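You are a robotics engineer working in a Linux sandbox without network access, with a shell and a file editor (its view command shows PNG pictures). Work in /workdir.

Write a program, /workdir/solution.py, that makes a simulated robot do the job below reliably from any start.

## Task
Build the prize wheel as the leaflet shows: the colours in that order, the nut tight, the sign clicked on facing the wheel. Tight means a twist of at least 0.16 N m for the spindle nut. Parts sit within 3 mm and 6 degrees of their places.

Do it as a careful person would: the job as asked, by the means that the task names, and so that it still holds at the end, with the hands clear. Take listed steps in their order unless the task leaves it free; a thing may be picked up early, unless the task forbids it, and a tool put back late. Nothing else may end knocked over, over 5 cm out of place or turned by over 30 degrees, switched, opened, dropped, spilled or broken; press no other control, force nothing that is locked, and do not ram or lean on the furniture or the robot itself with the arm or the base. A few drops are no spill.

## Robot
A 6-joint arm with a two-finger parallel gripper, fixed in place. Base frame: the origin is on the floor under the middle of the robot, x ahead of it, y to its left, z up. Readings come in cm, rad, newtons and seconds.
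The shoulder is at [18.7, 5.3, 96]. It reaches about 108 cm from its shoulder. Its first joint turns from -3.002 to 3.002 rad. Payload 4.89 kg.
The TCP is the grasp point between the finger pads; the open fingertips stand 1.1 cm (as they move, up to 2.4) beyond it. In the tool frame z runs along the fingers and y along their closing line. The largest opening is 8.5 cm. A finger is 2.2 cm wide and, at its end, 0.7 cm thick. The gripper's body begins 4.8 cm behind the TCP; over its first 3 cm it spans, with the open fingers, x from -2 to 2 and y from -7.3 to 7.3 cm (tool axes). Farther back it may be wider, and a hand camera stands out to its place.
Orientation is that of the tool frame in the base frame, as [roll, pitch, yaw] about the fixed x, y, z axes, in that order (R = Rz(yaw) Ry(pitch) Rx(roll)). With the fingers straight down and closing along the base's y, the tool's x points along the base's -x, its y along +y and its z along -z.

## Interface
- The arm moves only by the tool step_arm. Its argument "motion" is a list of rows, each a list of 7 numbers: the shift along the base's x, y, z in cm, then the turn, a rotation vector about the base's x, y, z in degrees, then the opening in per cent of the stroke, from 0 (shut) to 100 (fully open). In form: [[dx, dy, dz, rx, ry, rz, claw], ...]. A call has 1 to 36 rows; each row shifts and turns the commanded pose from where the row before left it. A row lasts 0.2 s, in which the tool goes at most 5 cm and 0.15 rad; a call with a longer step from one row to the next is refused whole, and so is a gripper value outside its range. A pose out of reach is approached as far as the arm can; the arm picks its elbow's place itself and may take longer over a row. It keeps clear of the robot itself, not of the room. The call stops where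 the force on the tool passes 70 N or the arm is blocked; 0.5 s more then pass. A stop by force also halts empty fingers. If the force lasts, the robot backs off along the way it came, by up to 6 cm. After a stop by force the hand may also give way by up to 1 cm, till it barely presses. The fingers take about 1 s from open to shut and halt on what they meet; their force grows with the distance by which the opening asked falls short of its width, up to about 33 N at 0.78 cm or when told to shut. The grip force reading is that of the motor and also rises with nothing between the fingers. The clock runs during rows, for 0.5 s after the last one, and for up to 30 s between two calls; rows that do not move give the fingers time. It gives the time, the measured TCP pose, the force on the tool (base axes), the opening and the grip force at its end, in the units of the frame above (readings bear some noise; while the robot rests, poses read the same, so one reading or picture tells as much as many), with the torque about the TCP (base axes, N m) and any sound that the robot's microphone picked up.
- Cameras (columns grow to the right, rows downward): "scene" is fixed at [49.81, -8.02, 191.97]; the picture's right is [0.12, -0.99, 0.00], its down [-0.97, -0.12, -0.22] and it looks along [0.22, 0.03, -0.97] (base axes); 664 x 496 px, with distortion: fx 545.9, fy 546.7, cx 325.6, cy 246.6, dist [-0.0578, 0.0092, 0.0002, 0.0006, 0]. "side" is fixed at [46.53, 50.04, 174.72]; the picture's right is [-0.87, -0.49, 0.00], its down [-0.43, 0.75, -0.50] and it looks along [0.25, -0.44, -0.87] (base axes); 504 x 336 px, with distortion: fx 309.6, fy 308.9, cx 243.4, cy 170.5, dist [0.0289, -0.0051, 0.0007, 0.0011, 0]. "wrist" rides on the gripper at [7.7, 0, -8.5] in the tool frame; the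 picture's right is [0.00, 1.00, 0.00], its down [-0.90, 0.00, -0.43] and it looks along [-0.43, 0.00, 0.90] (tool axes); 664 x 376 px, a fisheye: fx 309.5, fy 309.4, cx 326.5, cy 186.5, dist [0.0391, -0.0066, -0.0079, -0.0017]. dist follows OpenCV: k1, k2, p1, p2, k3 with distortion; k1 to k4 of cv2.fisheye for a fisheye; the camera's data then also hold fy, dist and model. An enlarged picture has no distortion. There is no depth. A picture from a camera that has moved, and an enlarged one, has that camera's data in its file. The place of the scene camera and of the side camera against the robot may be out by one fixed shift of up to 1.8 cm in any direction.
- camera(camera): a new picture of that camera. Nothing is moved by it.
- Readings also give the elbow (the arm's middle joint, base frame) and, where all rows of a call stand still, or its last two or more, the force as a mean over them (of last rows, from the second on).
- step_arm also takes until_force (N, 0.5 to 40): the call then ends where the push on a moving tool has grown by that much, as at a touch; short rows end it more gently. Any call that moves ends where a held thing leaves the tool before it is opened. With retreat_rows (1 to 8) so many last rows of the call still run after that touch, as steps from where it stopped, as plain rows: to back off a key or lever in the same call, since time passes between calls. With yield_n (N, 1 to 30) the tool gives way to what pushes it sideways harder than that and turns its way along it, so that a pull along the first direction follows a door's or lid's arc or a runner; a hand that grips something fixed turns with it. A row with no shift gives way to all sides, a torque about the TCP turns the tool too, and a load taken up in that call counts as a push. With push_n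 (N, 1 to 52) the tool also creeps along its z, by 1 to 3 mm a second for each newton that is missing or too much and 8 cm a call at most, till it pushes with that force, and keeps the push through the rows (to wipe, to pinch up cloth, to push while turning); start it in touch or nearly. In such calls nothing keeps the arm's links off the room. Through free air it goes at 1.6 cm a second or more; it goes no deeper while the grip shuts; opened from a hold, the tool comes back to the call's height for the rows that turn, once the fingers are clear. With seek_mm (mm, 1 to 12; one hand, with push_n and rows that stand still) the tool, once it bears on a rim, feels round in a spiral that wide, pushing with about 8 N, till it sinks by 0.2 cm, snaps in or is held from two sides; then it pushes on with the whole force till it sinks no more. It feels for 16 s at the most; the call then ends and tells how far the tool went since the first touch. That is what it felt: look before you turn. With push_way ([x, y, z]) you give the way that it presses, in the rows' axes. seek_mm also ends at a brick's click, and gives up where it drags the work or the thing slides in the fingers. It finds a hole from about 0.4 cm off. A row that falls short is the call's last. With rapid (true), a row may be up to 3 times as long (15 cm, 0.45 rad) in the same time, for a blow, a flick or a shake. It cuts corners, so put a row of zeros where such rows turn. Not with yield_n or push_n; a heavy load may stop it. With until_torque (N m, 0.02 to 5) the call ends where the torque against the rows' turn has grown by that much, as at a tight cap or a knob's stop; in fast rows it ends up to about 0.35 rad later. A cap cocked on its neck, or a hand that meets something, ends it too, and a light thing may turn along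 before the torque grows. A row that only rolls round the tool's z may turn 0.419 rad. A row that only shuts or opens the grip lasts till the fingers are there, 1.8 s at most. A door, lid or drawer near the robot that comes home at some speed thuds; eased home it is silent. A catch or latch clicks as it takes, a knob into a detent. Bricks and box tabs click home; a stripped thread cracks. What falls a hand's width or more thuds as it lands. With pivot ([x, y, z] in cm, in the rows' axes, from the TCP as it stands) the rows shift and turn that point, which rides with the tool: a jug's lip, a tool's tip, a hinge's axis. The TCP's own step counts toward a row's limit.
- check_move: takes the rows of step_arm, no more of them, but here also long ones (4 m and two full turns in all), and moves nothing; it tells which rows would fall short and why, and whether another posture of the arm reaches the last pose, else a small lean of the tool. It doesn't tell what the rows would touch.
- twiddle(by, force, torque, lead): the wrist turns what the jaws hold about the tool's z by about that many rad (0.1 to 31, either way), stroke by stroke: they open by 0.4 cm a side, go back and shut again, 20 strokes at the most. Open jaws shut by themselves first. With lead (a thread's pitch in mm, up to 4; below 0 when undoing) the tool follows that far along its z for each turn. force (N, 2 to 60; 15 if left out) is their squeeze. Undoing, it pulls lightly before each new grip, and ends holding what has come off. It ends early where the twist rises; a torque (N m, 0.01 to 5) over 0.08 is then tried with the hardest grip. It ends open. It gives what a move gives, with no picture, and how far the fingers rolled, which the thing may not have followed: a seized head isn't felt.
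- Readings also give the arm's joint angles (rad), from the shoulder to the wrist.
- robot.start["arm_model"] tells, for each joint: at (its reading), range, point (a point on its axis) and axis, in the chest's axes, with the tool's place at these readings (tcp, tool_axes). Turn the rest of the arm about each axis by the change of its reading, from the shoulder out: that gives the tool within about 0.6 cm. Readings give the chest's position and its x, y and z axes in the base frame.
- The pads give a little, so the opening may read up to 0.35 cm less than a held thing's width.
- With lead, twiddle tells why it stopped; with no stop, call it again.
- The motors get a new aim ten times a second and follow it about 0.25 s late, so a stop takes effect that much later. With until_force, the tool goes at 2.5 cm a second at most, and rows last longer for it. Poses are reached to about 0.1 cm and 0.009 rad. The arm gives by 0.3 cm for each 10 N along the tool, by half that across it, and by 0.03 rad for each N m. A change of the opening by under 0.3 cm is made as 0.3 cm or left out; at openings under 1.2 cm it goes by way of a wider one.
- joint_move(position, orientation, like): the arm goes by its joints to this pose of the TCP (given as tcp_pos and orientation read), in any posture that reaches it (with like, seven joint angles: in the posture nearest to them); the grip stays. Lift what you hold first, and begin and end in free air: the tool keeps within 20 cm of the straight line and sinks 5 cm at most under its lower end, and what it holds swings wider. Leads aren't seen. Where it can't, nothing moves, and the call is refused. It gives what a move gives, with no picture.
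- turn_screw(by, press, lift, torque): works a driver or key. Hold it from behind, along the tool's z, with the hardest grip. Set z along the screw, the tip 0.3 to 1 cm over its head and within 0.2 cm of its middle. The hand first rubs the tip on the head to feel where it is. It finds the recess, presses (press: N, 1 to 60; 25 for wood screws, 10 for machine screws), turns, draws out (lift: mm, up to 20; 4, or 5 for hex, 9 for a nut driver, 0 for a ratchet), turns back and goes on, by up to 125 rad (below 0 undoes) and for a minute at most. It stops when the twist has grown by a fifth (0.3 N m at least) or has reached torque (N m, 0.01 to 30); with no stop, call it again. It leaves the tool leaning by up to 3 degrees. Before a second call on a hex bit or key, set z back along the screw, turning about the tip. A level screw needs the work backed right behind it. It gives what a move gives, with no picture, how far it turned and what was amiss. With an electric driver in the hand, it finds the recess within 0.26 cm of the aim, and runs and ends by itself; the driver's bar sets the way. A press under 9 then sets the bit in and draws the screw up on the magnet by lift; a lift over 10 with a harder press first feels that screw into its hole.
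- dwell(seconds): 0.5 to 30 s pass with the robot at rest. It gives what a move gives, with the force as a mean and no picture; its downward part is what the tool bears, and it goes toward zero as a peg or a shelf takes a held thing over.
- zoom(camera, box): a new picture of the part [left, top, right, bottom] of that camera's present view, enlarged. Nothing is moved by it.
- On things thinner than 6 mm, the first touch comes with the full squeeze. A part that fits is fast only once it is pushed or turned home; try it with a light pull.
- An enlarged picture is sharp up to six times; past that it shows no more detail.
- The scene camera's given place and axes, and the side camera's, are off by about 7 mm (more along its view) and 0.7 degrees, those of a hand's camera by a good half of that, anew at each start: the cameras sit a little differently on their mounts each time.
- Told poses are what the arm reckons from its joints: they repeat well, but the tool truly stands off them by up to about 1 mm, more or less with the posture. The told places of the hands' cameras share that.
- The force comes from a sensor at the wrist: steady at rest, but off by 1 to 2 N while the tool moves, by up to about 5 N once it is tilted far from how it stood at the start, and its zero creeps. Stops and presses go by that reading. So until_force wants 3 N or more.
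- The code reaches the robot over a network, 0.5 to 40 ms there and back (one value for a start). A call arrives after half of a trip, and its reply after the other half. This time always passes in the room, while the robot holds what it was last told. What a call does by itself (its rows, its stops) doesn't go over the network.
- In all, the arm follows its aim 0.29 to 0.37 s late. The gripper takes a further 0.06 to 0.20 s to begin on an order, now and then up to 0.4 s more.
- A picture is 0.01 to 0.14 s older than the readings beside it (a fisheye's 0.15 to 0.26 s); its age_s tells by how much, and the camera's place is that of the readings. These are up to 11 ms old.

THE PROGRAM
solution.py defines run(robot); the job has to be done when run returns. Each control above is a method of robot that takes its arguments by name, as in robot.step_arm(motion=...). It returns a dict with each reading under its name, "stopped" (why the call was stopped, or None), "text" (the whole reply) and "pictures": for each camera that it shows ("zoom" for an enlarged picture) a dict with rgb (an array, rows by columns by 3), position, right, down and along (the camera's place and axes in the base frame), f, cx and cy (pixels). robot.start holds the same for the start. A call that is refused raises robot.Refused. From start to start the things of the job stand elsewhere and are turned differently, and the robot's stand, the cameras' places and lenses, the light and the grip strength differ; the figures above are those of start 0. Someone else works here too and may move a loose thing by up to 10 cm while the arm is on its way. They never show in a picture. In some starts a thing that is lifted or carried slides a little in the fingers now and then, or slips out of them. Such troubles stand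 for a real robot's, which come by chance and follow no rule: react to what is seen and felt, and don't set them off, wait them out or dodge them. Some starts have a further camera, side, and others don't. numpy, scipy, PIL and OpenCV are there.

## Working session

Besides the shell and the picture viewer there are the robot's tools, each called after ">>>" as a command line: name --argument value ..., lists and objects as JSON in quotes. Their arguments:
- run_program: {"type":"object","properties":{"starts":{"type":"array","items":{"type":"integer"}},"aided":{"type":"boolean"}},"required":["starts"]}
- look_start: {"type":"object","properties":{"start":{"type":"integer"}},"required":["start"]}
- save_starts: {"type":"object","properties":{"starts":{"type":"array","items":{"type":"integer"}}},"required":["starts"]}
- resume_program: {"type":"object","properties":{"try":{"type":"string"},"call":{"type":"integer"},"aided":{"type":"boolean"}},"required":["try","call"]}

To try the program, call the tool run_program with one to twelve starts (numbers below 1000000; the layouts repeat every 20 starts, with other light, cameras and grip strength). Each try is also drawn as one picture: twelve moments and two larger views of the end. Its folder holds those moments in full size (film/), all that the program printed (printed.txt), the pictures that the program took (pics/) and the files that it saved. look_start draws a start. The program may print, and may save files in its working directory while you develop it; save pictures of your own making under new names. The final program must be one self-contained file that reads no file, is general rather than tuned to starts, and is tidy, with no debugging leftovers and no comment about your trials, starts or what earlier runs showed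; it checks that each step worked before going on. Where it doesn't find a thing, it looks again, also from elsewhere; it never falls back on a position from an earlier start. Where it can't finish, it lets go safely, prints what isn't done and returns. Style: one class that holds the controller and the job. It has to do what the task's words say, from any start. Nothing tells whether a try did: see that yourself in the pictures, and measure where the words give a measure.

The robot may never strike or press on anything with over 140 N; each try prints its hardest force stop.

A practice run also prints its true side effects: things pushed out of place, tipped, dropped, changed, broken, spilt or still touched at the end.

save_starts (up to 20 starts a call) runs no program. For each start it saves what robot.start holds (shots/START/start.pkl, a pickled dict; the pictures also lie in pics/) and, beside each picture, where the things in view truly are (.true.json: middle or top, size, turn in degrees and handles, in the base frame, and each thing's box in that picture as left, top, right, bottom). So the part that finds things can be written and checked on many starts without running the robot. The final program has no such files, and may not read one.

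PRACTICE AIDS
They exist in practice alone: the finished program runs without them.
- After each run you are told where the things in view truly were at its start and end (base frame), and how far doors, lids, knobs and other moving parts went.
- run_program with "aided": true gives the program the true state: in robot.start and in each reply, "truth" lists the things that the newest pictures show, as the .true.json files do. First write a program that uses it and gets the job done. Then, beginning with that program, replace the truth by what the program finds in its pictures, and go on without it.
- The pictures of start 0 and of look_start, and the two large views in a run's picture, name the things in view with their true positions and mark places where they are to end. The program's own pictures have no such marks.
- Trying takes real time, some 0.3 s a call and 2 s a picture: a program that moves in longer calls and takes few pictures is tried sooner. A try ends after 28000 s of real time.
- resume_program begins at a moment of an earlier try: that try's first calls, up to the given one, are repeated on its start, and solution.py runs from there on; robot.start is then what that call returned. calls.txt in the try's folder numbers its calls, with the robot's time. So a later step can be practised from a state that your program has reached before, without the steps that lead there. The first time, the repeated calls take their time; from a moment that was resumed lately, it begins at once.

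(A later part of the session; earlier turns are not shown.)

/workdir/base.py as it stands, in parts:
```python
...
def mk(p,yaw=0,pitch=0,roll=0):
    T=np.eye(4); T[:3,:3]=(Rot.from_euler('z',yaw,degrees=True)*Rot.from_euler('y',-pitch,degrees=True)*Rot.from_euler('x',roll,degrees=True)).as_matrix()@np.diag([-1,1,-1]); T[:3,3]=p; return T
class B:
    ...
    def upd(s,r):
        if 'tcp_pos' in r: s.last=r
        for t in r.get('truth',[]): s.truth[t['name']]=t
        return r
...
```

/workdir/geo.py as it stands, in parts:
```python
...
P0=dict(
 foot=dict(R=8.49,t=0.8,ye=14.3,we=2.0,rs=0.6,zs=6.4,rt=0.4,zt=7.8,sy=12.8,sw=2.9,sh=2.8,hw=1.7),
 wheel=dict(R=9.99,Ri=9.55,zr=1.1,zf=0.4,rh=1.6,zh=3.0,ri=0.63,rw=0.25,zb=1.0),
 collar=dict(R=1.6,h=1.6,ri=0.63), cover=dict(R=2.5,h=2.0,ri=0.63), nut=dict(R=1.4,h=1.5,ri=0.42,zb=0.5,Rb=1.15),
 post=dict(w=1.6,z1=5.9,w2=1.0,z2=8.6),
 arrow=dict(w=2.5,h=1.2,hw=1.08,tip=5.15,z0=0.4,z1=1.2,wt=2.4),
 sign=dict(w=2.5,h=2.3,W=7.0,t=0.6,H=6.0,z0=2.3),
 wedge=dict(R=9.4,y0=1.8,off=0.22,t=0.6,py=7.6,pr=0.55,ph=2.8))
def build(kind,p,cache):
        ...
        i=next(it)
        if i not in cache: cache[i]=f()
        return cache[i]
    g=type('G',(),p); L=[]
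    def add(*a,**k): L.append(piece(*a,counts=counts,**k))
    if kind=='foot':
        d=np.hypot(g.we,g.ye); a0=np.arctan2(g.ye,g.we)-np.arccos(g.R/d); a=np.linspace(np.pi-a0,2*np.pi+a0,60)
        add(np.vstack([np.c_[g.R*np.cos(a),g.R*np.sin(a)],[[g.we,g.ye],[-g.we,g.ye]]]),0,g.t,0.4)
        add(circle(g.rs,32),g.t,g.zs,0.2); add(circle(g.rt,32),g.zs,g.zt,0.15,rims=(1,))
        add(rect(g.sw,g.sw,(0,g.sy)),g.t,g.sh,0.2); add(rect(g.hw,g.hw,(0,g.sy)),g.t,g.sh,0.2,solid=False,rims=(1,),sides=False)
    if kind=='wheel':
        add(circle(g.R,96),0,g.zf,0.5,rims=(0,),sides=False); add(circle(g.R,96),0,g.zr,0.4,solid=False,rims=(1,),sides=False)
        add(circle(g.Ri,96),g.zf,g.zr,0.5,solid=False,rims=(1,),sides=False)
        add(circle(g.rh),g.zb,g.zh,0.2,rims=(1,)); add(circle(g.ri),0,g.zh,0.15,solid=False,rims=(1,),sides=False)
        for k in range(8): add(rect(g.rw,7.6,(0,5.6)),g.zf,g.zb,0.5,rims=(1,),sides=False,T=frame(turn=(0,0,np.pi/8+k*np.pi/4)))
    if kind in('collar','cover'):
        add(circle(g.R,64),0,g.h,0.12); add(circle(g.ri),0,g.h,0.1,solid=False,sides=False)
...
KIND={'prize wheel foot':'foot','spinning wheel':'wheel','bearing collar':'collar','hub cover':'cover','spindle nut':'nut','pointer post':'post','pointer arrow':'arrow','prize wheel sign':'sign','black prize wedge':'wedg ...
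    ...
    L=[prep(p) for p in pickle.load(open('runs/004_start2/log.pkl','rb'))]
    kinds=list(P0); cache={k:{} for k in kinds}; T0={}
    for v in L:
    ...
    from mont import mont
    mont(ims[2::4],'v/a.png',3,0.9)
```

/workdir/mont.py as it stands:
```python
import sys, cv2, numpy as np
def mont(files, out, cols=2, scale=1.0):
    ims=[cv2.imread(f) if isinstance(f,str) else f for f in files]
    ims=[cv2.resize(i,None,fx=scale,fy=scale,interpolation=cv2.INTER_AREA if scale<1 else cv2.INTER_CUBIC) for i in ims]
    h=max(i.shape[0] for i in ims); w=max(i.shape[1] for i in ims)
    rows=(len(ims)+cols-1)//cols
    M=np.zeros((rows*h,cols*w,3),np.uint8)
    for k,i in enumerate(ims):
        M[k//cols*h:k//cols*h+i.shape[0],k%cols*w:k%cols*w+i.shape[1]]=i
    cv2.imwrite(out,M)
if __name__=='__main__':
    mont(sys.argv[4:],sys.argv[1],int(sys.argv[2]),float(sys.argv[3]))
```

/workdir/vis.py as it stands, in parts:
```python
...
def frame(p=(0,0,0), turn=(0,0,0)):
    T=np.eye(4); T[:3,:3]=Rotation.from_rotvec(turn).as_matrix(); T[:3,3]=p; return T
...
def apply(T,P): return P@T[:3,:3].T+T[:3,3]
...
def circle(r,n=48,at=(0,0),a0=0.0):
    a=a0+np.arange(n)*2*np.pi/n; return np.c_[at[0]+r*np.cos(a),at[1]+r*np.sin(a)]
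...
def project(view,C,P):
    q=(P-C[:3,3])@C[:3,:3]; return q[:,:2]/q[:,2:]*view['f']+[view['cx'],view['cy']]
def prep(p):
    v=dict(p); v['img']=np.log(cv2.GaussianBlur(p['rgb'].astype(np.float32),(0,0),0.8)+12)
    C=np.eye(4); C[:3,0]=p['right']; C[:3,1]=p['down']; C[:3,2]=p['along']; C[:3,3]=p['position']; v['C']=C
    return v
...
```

View /workdir/v/a.png

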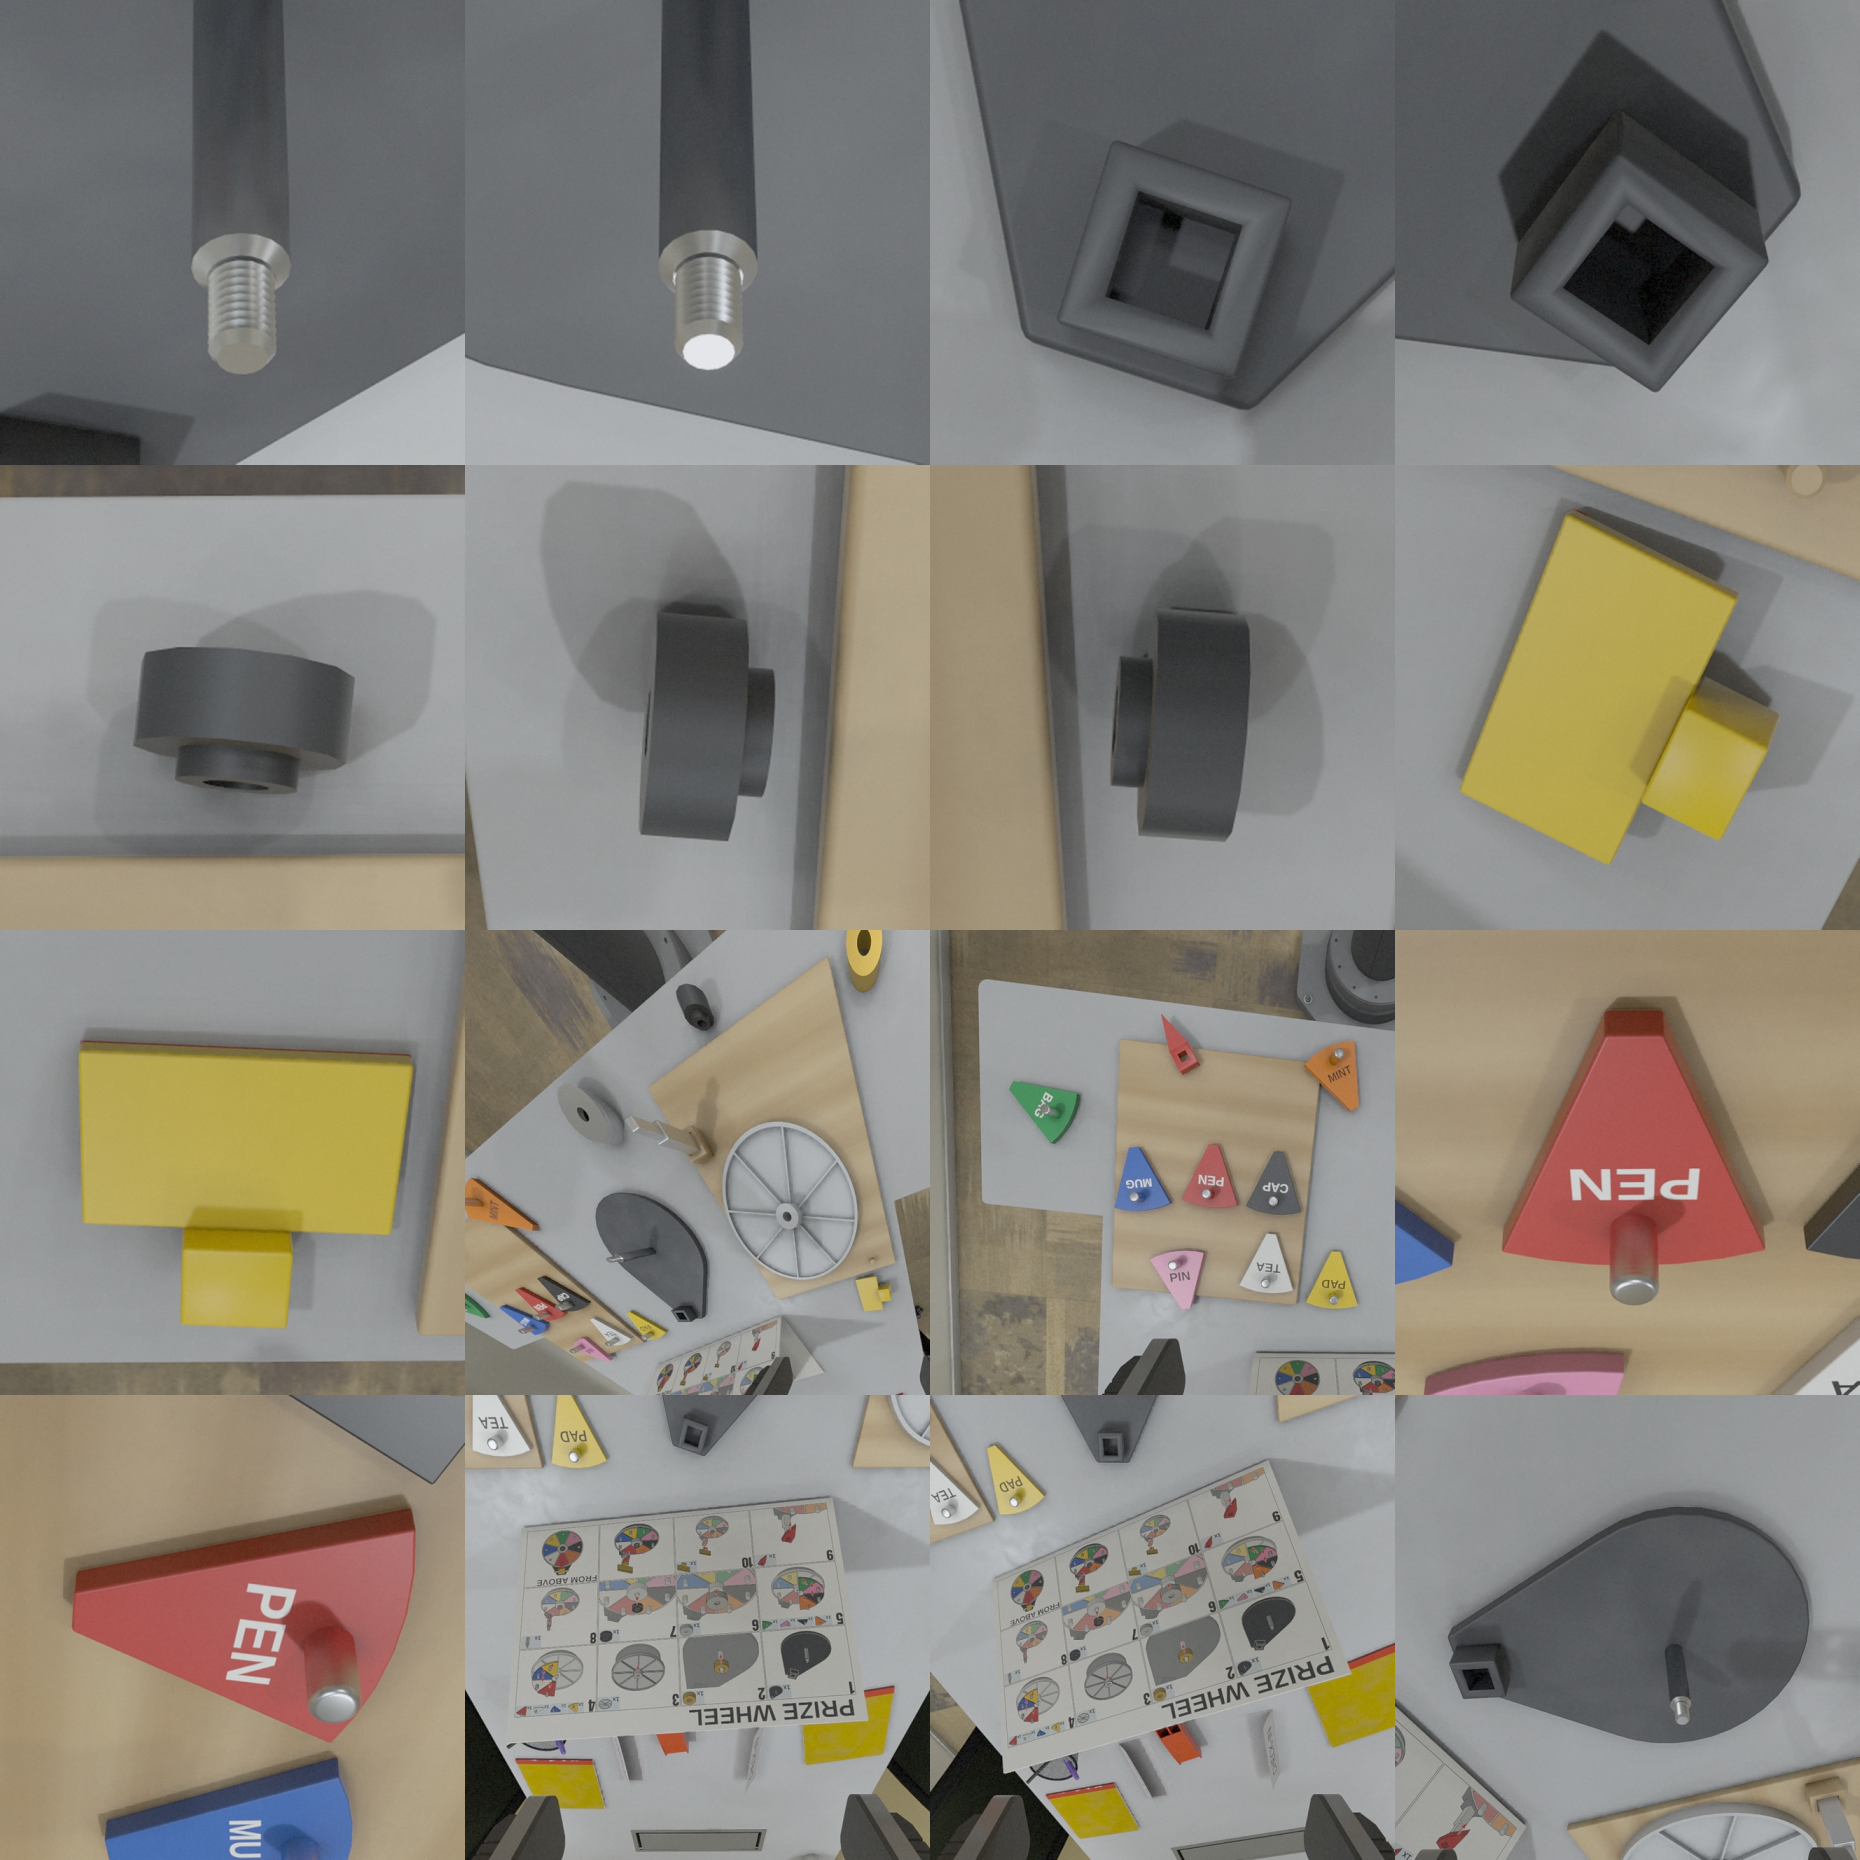

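```bash
cd /workdir; python3 - <<'E'
s=open('geo.py').read()
s=s.replace("foot=dict(R=8.49,t=0.8,ye=14.3,we=2.0,rs=0.6,zs=6.4,rt=0.4,zt=7.8,sy=12.8,sw=2.9,sh=2.8,hw=1.7)","foot=dict(R=8.47,t=1.2,ye=14.3,we=2.0,rs=0.6,zs=6.3,rt=0.4,zc=7.7,rc=0.3,zt=7.8,sy=12.45,sw=2.8,sh=3.2,hw=1.66)")
s=s.replace("add(circle(g.rt,32),g.zs,g.zt,0.15,rims=(1,))","add(circle(g.rt,32),g.zs+.2,g.zc,0.15,rims=()); add(circle(g.rc,32),g.zc,g.zt,0.1,rims=(1,),sides=False)")
s=s.replace("zb=0.5,Rb=1.15","zb=0.4,Rb=0.8").replace("R=9.4,y0=1.8,off=0.22,t=0.6,py=7.6,pr=0.55","R=9.4,y0=1.85,off=0.2,t=0.8,py=7.8,pr=0.6").replace("zr=1.1","zr=1.2").replace("zb=1.0)","zb=1.15)").replace("z0=0.4,z1=1.2","z0=0.0,z1=1.17").replace("h=2.3,W","h=2.0,W").replace("z0=2.3","z0=2.0").replace("z1=5.9","z1=6.0")
s=s.replace("""    kinds=list(P0); cache""","""    if len(sys.argv)>1:
        L=[prep(p) for i,p in enumerate(pickle.load(open('runs/005_start13/log.pkl','rb'))) if i<10 or i in(16,17,20,21,22,23)]; KIND['red prize wedge']='wedge'
    kinds=[k for k in P0 if k in [KIND[v['tag']] for v in L]]; cache""").replace("mont(ims[2::4],'v/a.png',3,0.9)","mont([ims[i] for i in (1,4,7,14)],'v/a.png',2,0.9)")
open('geo.py','w').write(s)
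E
python3 geo.py; python3 geo.py 13
python3 - <<'E'
import pickle,cv2,numpy as np
from mont import mont
L=pickle.load(open('runs/005_start13/log.pkl','rb'))
ims=[(255*(p['rgb'][:,:,::-1]/255)**.7).astype(np.uint8) for p in L]
mont([ims[i] for i in (24,25,26,16,17,18)],'v/b.png',3,1)
E
```

```text
he [ 0.1968 -0.1666  0.0531  0.0023 -0.0066  0.0029]
foot [ 0.062 -0.061 -0.034 -0.005] {'R': 8.355, 't': 1.32, 'ye': 14.154, 'we': 1.958, 'rs': 0.588, 'zs': 6.522, 'rt': 0.412, 'zc': 7.7, 'rc': 0.287, 'zt': 7.905, 'sy': 12.338, 'sw': 2.782, 'sh': 3.258, 'hw': 1.647}
wheel [ 0.059 -0.044  0.008 -0.   ] {'R': 9.996, 'Ri': 9.58, 'zr': 1.163, 'zf': 0.4, 'rh': 1.6, 'zh': 2.962, 'ri': 0.607, 'rw': 0.237, 'zb': 1.118}
collar [ 0.004  0.001 -0.009  0.002] {'R': 1.593, 'h': 1.595, 'ri': 0.63}
cover [-0.007  0.005 -0.008 -0.007] {'R': 2.493, 'h': 1.989, 'ri': 0.628}
nut [ 0.064 -0.02   0.    -0.003] {'R': 1.402, 'h': 1.545, 'ri': 0.429, 'zb': 0.442, 'Rb': 0.8}
post [ 0.05  -0.035 -0.    -0.005] {'w': 1.553, 'z1': 5.968, 'w2': 0.957, 'z2': 8.549}
arrow [ 0.021 -0.064  0.01   0.007] {'w': 2.421, 'h': 1.167, 'hw': 1.049, 'tip': 5.145, 'z0': 0.009, 'z1': 1.138, 'wt': 2.395}
sign [ 0.066 -0.045  0.01   0.   ] {'w': 2.419, 'h': 1.943, 'W': 6.944, 't': 0.555, 'H': 5.933, 'z0': 2.005}
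wedge [ 0.08  -0.045 -0.026 -0.   ] {'R': 9.345, 'y0': 1.859, 'off': 0.197, 't': 0.855, 'py': 7.779, 'pr': 0.594, 'ph': 2.784}
[0.018 0.019 0.03 ]
he [-0.0888 -0.4377  0.3768 -0.0032  0.001   0.0049]
foot [ 0.105  0.001 -0.055 -0.001] {'R': 8.326, 't': 1.169, 'ye': 14.097, 'we': 1.957, 'rs': 0.587, 'zs': 6.349, 'rt': 0.395, 'zc': 7.7, 'rc': 0.388, 'zt': 7.567, 'sy': 12.259, 'sw': 2.754, 'sh': 3.102, 'hw': 1.628}
wheel [ 0.189 -0.016  0.073 -0.002] {'R': 10.082, 'Ri': 9.55, 'zr': 0.212, 'zf': 0.4, 'rh': 1.599, 'zh': 2.067, 'ri': 0.58, 'rw': 0.302, 'zb': 1.153}
wedge [-0.061 -0.003 -0.041 -0.002] {'R': 9.363, 'y0': 1.957, 'off': 0.247, 't': 0.826, 'py': 7.817, 'pr': 0.583, 'ph': 2.832}
[0.063 0.056 0.054]
```

View /workdir/v/b.png

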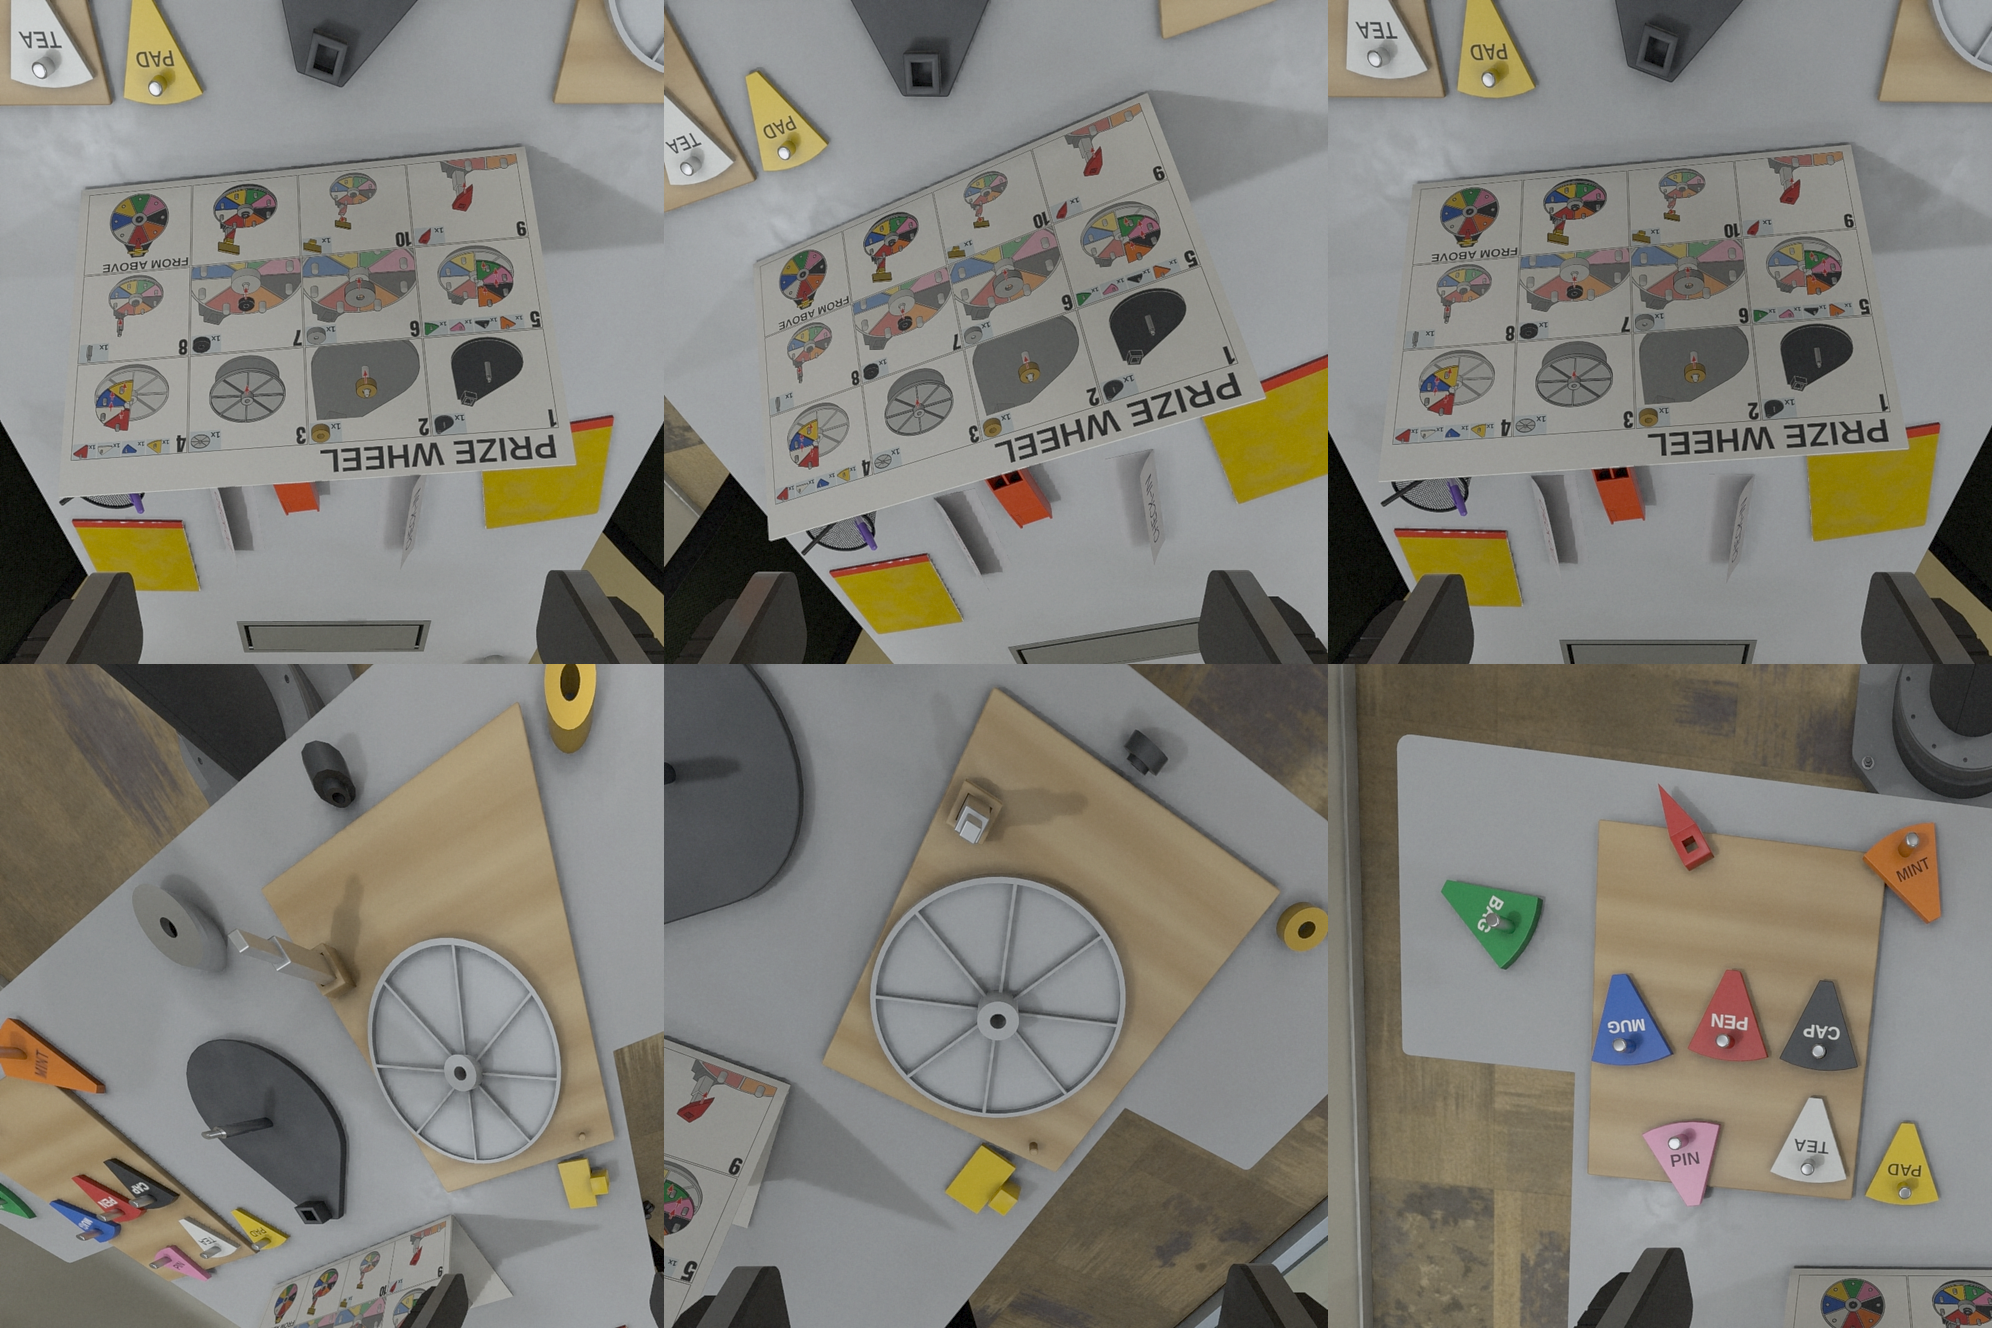

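```bash
cd /workdir
cat > t1.py <<'E'
from vis import *
import pickle
from scipy.optimize import least_squares
L=[prep(p) for p in pickle.load(open('runs/005_start13/log.pkl','rb'))]
he=frame([-0.0888,-0.4377,0.3768],[-0.0032,0.001,0.0049])
def onz(v,u,z):
    C=v['C']@he; d=C[:3,:3]@np.array([(u[0]-v['cx'])/v['f'],(u[1]-v['cy'])/v['f'],1]); return C[:3,3]+d*(z-C[2,3])/d[2]
for i,us in ((17,[(329,24),(615,225),(393,506),(159,396)]),(18,[(272,157),(260,508),(522,533)])):
    P=np.array([onz(L[i],u,75.9) for u in us]); print(P.round(2), np.linalg.norm(P-np.roll(P,1,0),axis=1).round(2))
print('peg',onz(L[17],(369,480),77.3), 'holder',[onz(L[17],u,77.4).round(2) for u in ((303,114),(340,135),(283,154))])
obs={24:[(523,147),(85,190),(576,463),(58,495)],25:[(483,93),(91,262),(599,398),(106,540)]}
def TT(x): return frame(x[:3],(0,0,x[3]))@frame(turn=(x[4],0,0))
def res(x):
    P=apply(TT(x),np.array([[-x[5]/2,0,0],[x[5]/2,0,0],[-x[5]/2,x[6],0],[x[5]/2,x[6],0]]))
    return np.r_[np.concatenate([(project(L[i],L[i]['C']@he,P)-np.array(u)).ravel() for i,u in obs.items()]),(x[2]-75.2)*5]
r=least_squares(res,[95,5,75,-1.57,1.1,42,30]); print(r.x.round(3),np.degrees(r.x[4]),r.fun.round(1))
x=r.x; s=25; gx,gy=np.meshgrid(np.arange(-23,23,1/s),np.arange(32,-2,-1/s))
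u=project(L[24],L[24]['C']@he,apply(TT(x),np.c_[gx.ravel(),gy.ravel(),0*gx.ravel()])).astype(np.float32).reshape(*gx.shape,2)
im=cv2.remap(L[24]['rgb'],u[...,0],u[...,1],cv2.INTER_CUBIC); cv2.imwrite('v/a.png',(255*(im[:,:,::-1]/255)**.7).astype(np.uint8))
g=im.mean(2)
from scipy.signal import find_peaks
c=np.percentile(g[150:780],75,axis=0); k=find_peaks(-c,prominence=5)[0]; print('x',gx[0,k].round(2))
c=np.percentile(g[:,100:1050],75,axis=1); k=find_peaks(-c,prominence=5)[0]; print('y',gy[k,0].round(2))
E
python3 t1.py
```

```text
[[55.79 24.34 75.9 ]
 [55.7  47.77 75.9 ]
 [85.06 47.96 75.9 ]
 [84.88 24.32 75.9 ]] [29.09 23.43 29.36 23.64]
[[ 55.89 -37.67  75.9 ]
 [ 85.1  -37.83  75.9 ]
 [ 85.09 -14.36  75.9 ]] [37.36 29.21 23.47]
peg [82.74423729 43.74450189 77.3       ] holder [array([60.57, 25.18, 77.4 ]), array([60.42, 27.77, 77.4 ]), array([63.19, 25.11, 77.4 ])]
[91.079  1.756 75.211 -1.486  1.06  41.497 30.019] 60.75613559539293 [ 0.  -0.2 -1.  -0.8 -0.7  0.8  0.8  1.2 -0.8  0.9  0.4  0.4  1.2 -0.9
 -0.6 -1.4  0.1]
x [-20.2  -19.92 -12.52 -10.    -3.96   0.16   4.28   4.36   6.2    7.4
   7.48  10.12  15.24  16.12  20.08]
y [30.2  29.92 26.96 26.72 25.88 25.72 21.6  18.2  12.76 10.92  9.52  1.48
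  1.4   0.72  0.28 -0.16]
```

View /workdir/v/a.png

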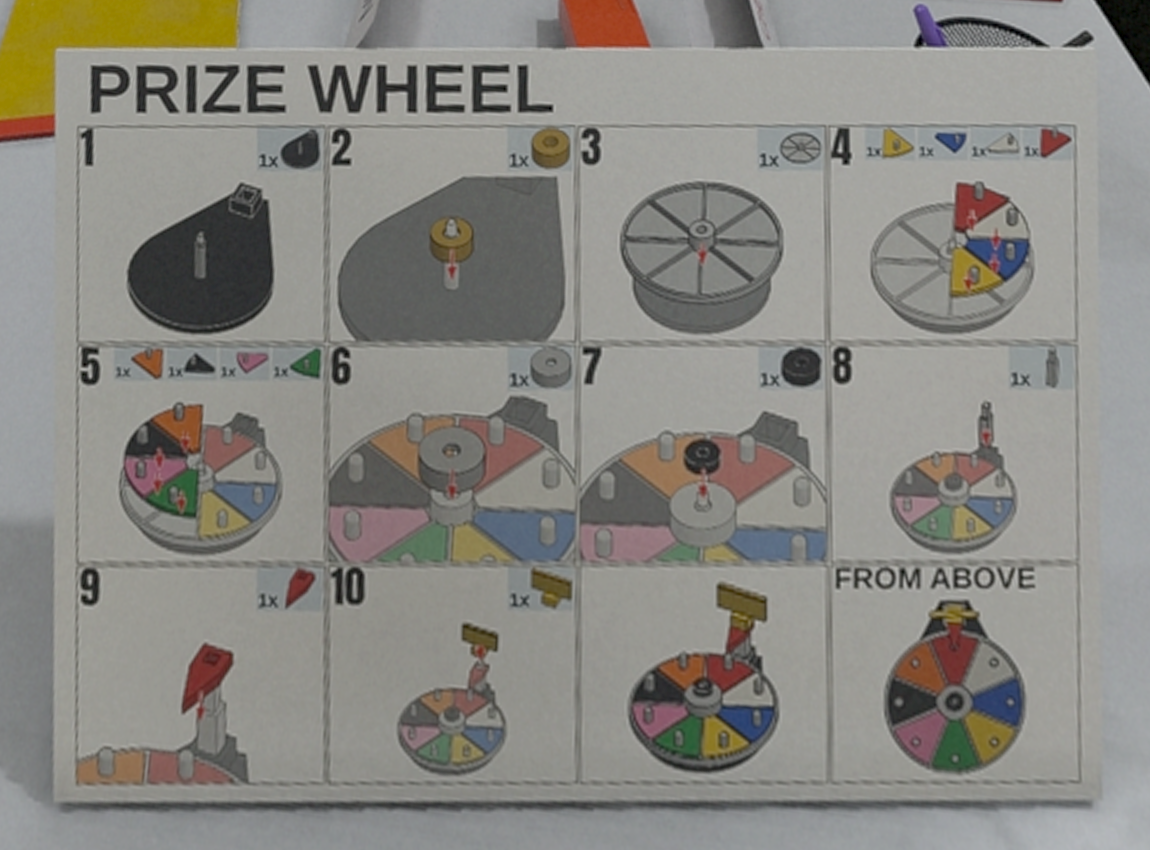

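```bash
cd /workdir; df -h . | tail -1
cat base.py > solution.py; cat >> solution.py <<'E'
def run(robot):
    b=B(robot)
    def P(t,r): print(t,r['tcp_pos'],r['orientation'],r['ft_force'],r['clock'])
    cmd=np.array(robot.start['tcp_pos'])
    def go(d,n,still=0,rz=0):
        nonlocal cmd
        cmd=cmd+np.array(d)
        r=b.upd(robot.step_arm(motion=[[d[0]/n,d[1]/n,d[2]/n,0,0,rz/n,100]]*n+[[0,0,0,0,0,0,100]]*still)); print(d,n,still,'err',(r['tcp_pos']-cmd).round(3),r['orientation'],r['ft_force'])
    def dw(n):
        for i in range(n):
            r=b.upd(robot.dwell(seconds=0.5)); print('   ',(r['tcp_pos']-cmd).round(3),r['orientation'],r['mean force'])
    go([30,30,-15],12); dw(4)
    for d in ([.03,0,0],[.03,0,0],[-.03,0,0],[-.03,0,0],[0,.05,0],[0,-.05,0],[0,.1,0],[0,0,-.1]): go(d,1,2)
    go([0,0,-4],8,2); go([0,0,4],8,2); go([5,0,0],3,2); go([0,0,-4],8,2); go([0,10,0],3,3,rz=20); dw(2); go([0,0,-2],8,2)
    print(robot.dwell(seconds=1)['text'])
E
```

```text
/dev/vda        252G  1.6G   80G   2% /
```

>>> run_program --starts '[0]'

```text
start 0: the program ran to its end; ended at 35 s after 22 calls; force stops 0; side effects: none; picture: runs/006_start0/film.png
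truly, at the start (base frame, cm): prize wheel foot middle [79.9, -1.4, 78.9], turned -88.0 degrees; bearing collar middle [59.4, 31.1, 76.3], turned -130.0 degrees; spinning wheel middle [78.3, 24.7, 77.4], turned -90.0 degrees; red prize wedge middle [75.0, -41.0, 77.3], turned -96.0 degrees; white prize wedge middle [86.4, -23.0, 77.1], turned -59.0 degrees; blue prize wedge middle [65.2, -36.2, 77.3], turned -90.0 degrees; yellow prize wedge middle [85.2, -44.1, 77.3], turned -90.0 degrees; green prize wedge middle [72.0, -54.7, 76.4], turned -111.0 degrees; pink prize wedge middle [85.2, -36.2, 77.3], turned -90.0 degrees; black prize wedge middle [75.1, -24.5, 77.3], turned -148.0 degrees; orange prize wedge middle [65.2, -28.3, 77.3], turned -90.0 degrees; hub cover middle [75.4, 47.1, 76.0], turned 43.0 degrees; pointer post middle [67.0, 16.4, 80.2], turned -90.0 degrees; pointer arrow middle [68.7, -15.5, 75.6], turned 98.0 degrees; spindle nut middle [61.1, 4.3, 75.7], turned -71.0 degrees; prize wheel sign middle [99.3, 35.2, 76.0], turned 123.0 degrees
truly, at the end (base frame, cm): prize wheel foot middle [79.9, -1.4, 78.9], turned -88.0 degrees; bearing collar middle [59.4, 31.1, 76.3], turned -130.0 degrees; spinning wheel middle [78.3, 24.7, 77.4], turned -90.0 degrees; red prize wedge middle [75.0, -41.0, 77.3], turned -96.0 degrees; white prize wedge middle [86.4, -23.0, 77.1], turned -59.0 degrees; blue prize wedge middle [65.2, -36.2, 77.3], turned -90.0 degrees; yellow prize wedge middle [85.2, -44.1, 77.3], turned -90.0 degrees; green prize wedge middle [72.0, -54.7, 76.4], turned -111.0 degrees; pink prize wedge middle [85.2, -36.2, 77.3], turned -90.0 degrees; black prize wedge middle [75.1, -24.5, 77.3], turned -148.0 degrees; orange prize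 wedge middle [65.2, -28.3, 77.3], turned -90.0 degrees; hub cover middle [75.4, 47.1, 76.0], turned 43.0 degrees; pointer post middle [67.0, 16.4, 80.2], turned -90.0 degrees; pointer arrow middle [68.7, -15.5, 75.6], turned 98.0 degrees; spindle nut middle [61.1, 4.3, 75.7], turned -71.0 degrees; prize wheel sign middle [99.3, 35.2, 76.0], turned 123.0 degrees
[30, 30, -15] 12 0 err [-0.01  0.06  0.  ] [-3.14, -0.004, -3.142] [0.3, -0.2, 0.0]
    [-0.01  0.03  0.01] [3.142, 0.0, -3.142] [0.37, -0.13, 0.1]
    [-0.02  0.03  0.01] [3.142, 0.0, -3.142] [0.35, -0.17, 0.08]
    [-0.02  0.03  0.01] [3.142, 0.0, -3.142] [0.31, -0.18, 0.09]
    [-0.02  0.03  0.01] [3.142, 0.0, -3.142] [0.35, -0.19, 0.08]
[0.03, 0, 0] 1 2 err [-0.05  0.03  0.01] [3.142, 0.0, -3.142] [0.3, -0.4, 0.0]
[0.03, 0, 0] 1 2 err [0.04 0.04 0.01] [3.142, 0.0, -3.142] [0.2, -0.1, 0.0]
[-0.03, 0, 0] 1 2 err [0.07 0.04 0.01] [3.142, 0.0, -3.142] [0.2, -0.3, 0.0]
[-0.03, 0, 0] 1 2 err [-0.01  0.04  0.01] [3.142, 0.0, -3.142] [-0.5, 0.0, -0.4]
[0, 0.05, 0] 1 2 err [-0.01 -0.01  0.01] [3.142, 0.0, -3.142] [-0.5, 0.0, -0.4]
[0, -0.05, 0] 1 2 err [-0.01  0.04  0.01] [3.142, 0.0, -3.142] [-0.5, 0.0, -0.3]
[0, 0.1, 0] 1 2 err [-0.02  0.05  0.  ] [3.142, 0.0, -3.142] [-0.7, -0.9, -0.2]
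[0, 0, -0.1] 1 2 err [-0.03  0.05 -0.  ] [3.142, 0.0, -3.142] [-0.4, -1.1, -0.4]
[0, 0, -4] 8 2 err [0.   0.02 0.04] [3.142, 0.0, -3.142] [-0.2, -0.7, 0.5]
[0, 0, 4] 8 2 err [-0.02  0.02  0.02] [3.142, 0.0, -3.142] [-0.1, -0.3, -0.2]
[5, 0, 0] 3 2 err [0.03 0.03 0.04] [3.142, 0.0, -3.142] [-1.0, -0.9, 0.2]
[0, 0, -4] 8 2 err [ 0.02 -0.   -0.02] [3.142, 0.0, -3.142] [0.3, -0.3, 0.6]
[0, 10, 0] 3 3 err [0.01 0.01 0.02] [-3.14, 0.0, -2.796] [0.1, -0.6, -0.2]
    [0.01 0.01 0.01] [-3.14, 0.0, -2.796] [0.1, -0.69, -0.21]
    [0.01 0.01 0.01] [-3.14, 0.0, -2.796] [0.1, -0.68, -0.19]
[0, 0, -2] 8 2 err [ 0.01  0.04 -0.03] [-3.14, 0.0, -2.796] [0.3, 0.0, 0.2]
clock: 35.4
tcp_pos: [71.46, 1.73, 87.56]
orientation: [-3.14, 0.0, -2.796]
ft_force: [0.0, 0.0, 0.4]
mean force: [0.2, 0.03, 0.3]
torque: [-0.01, 0.02, 0.01]
finger_gap: 8.51
finger_force: 0.0
joint angles: [-0.18, 0.518, 0.0, 1.621, 2.14, 1.573, -0.525]
elbow: [26.9, -3.1, 132.89]
chest position: [-0.0, -0.0, 95.98]
chest axes: [[1.0, 0.0, 0.0], [0.0, 1.0, 0.0], [0.0, 0.0, 1.0]]
```

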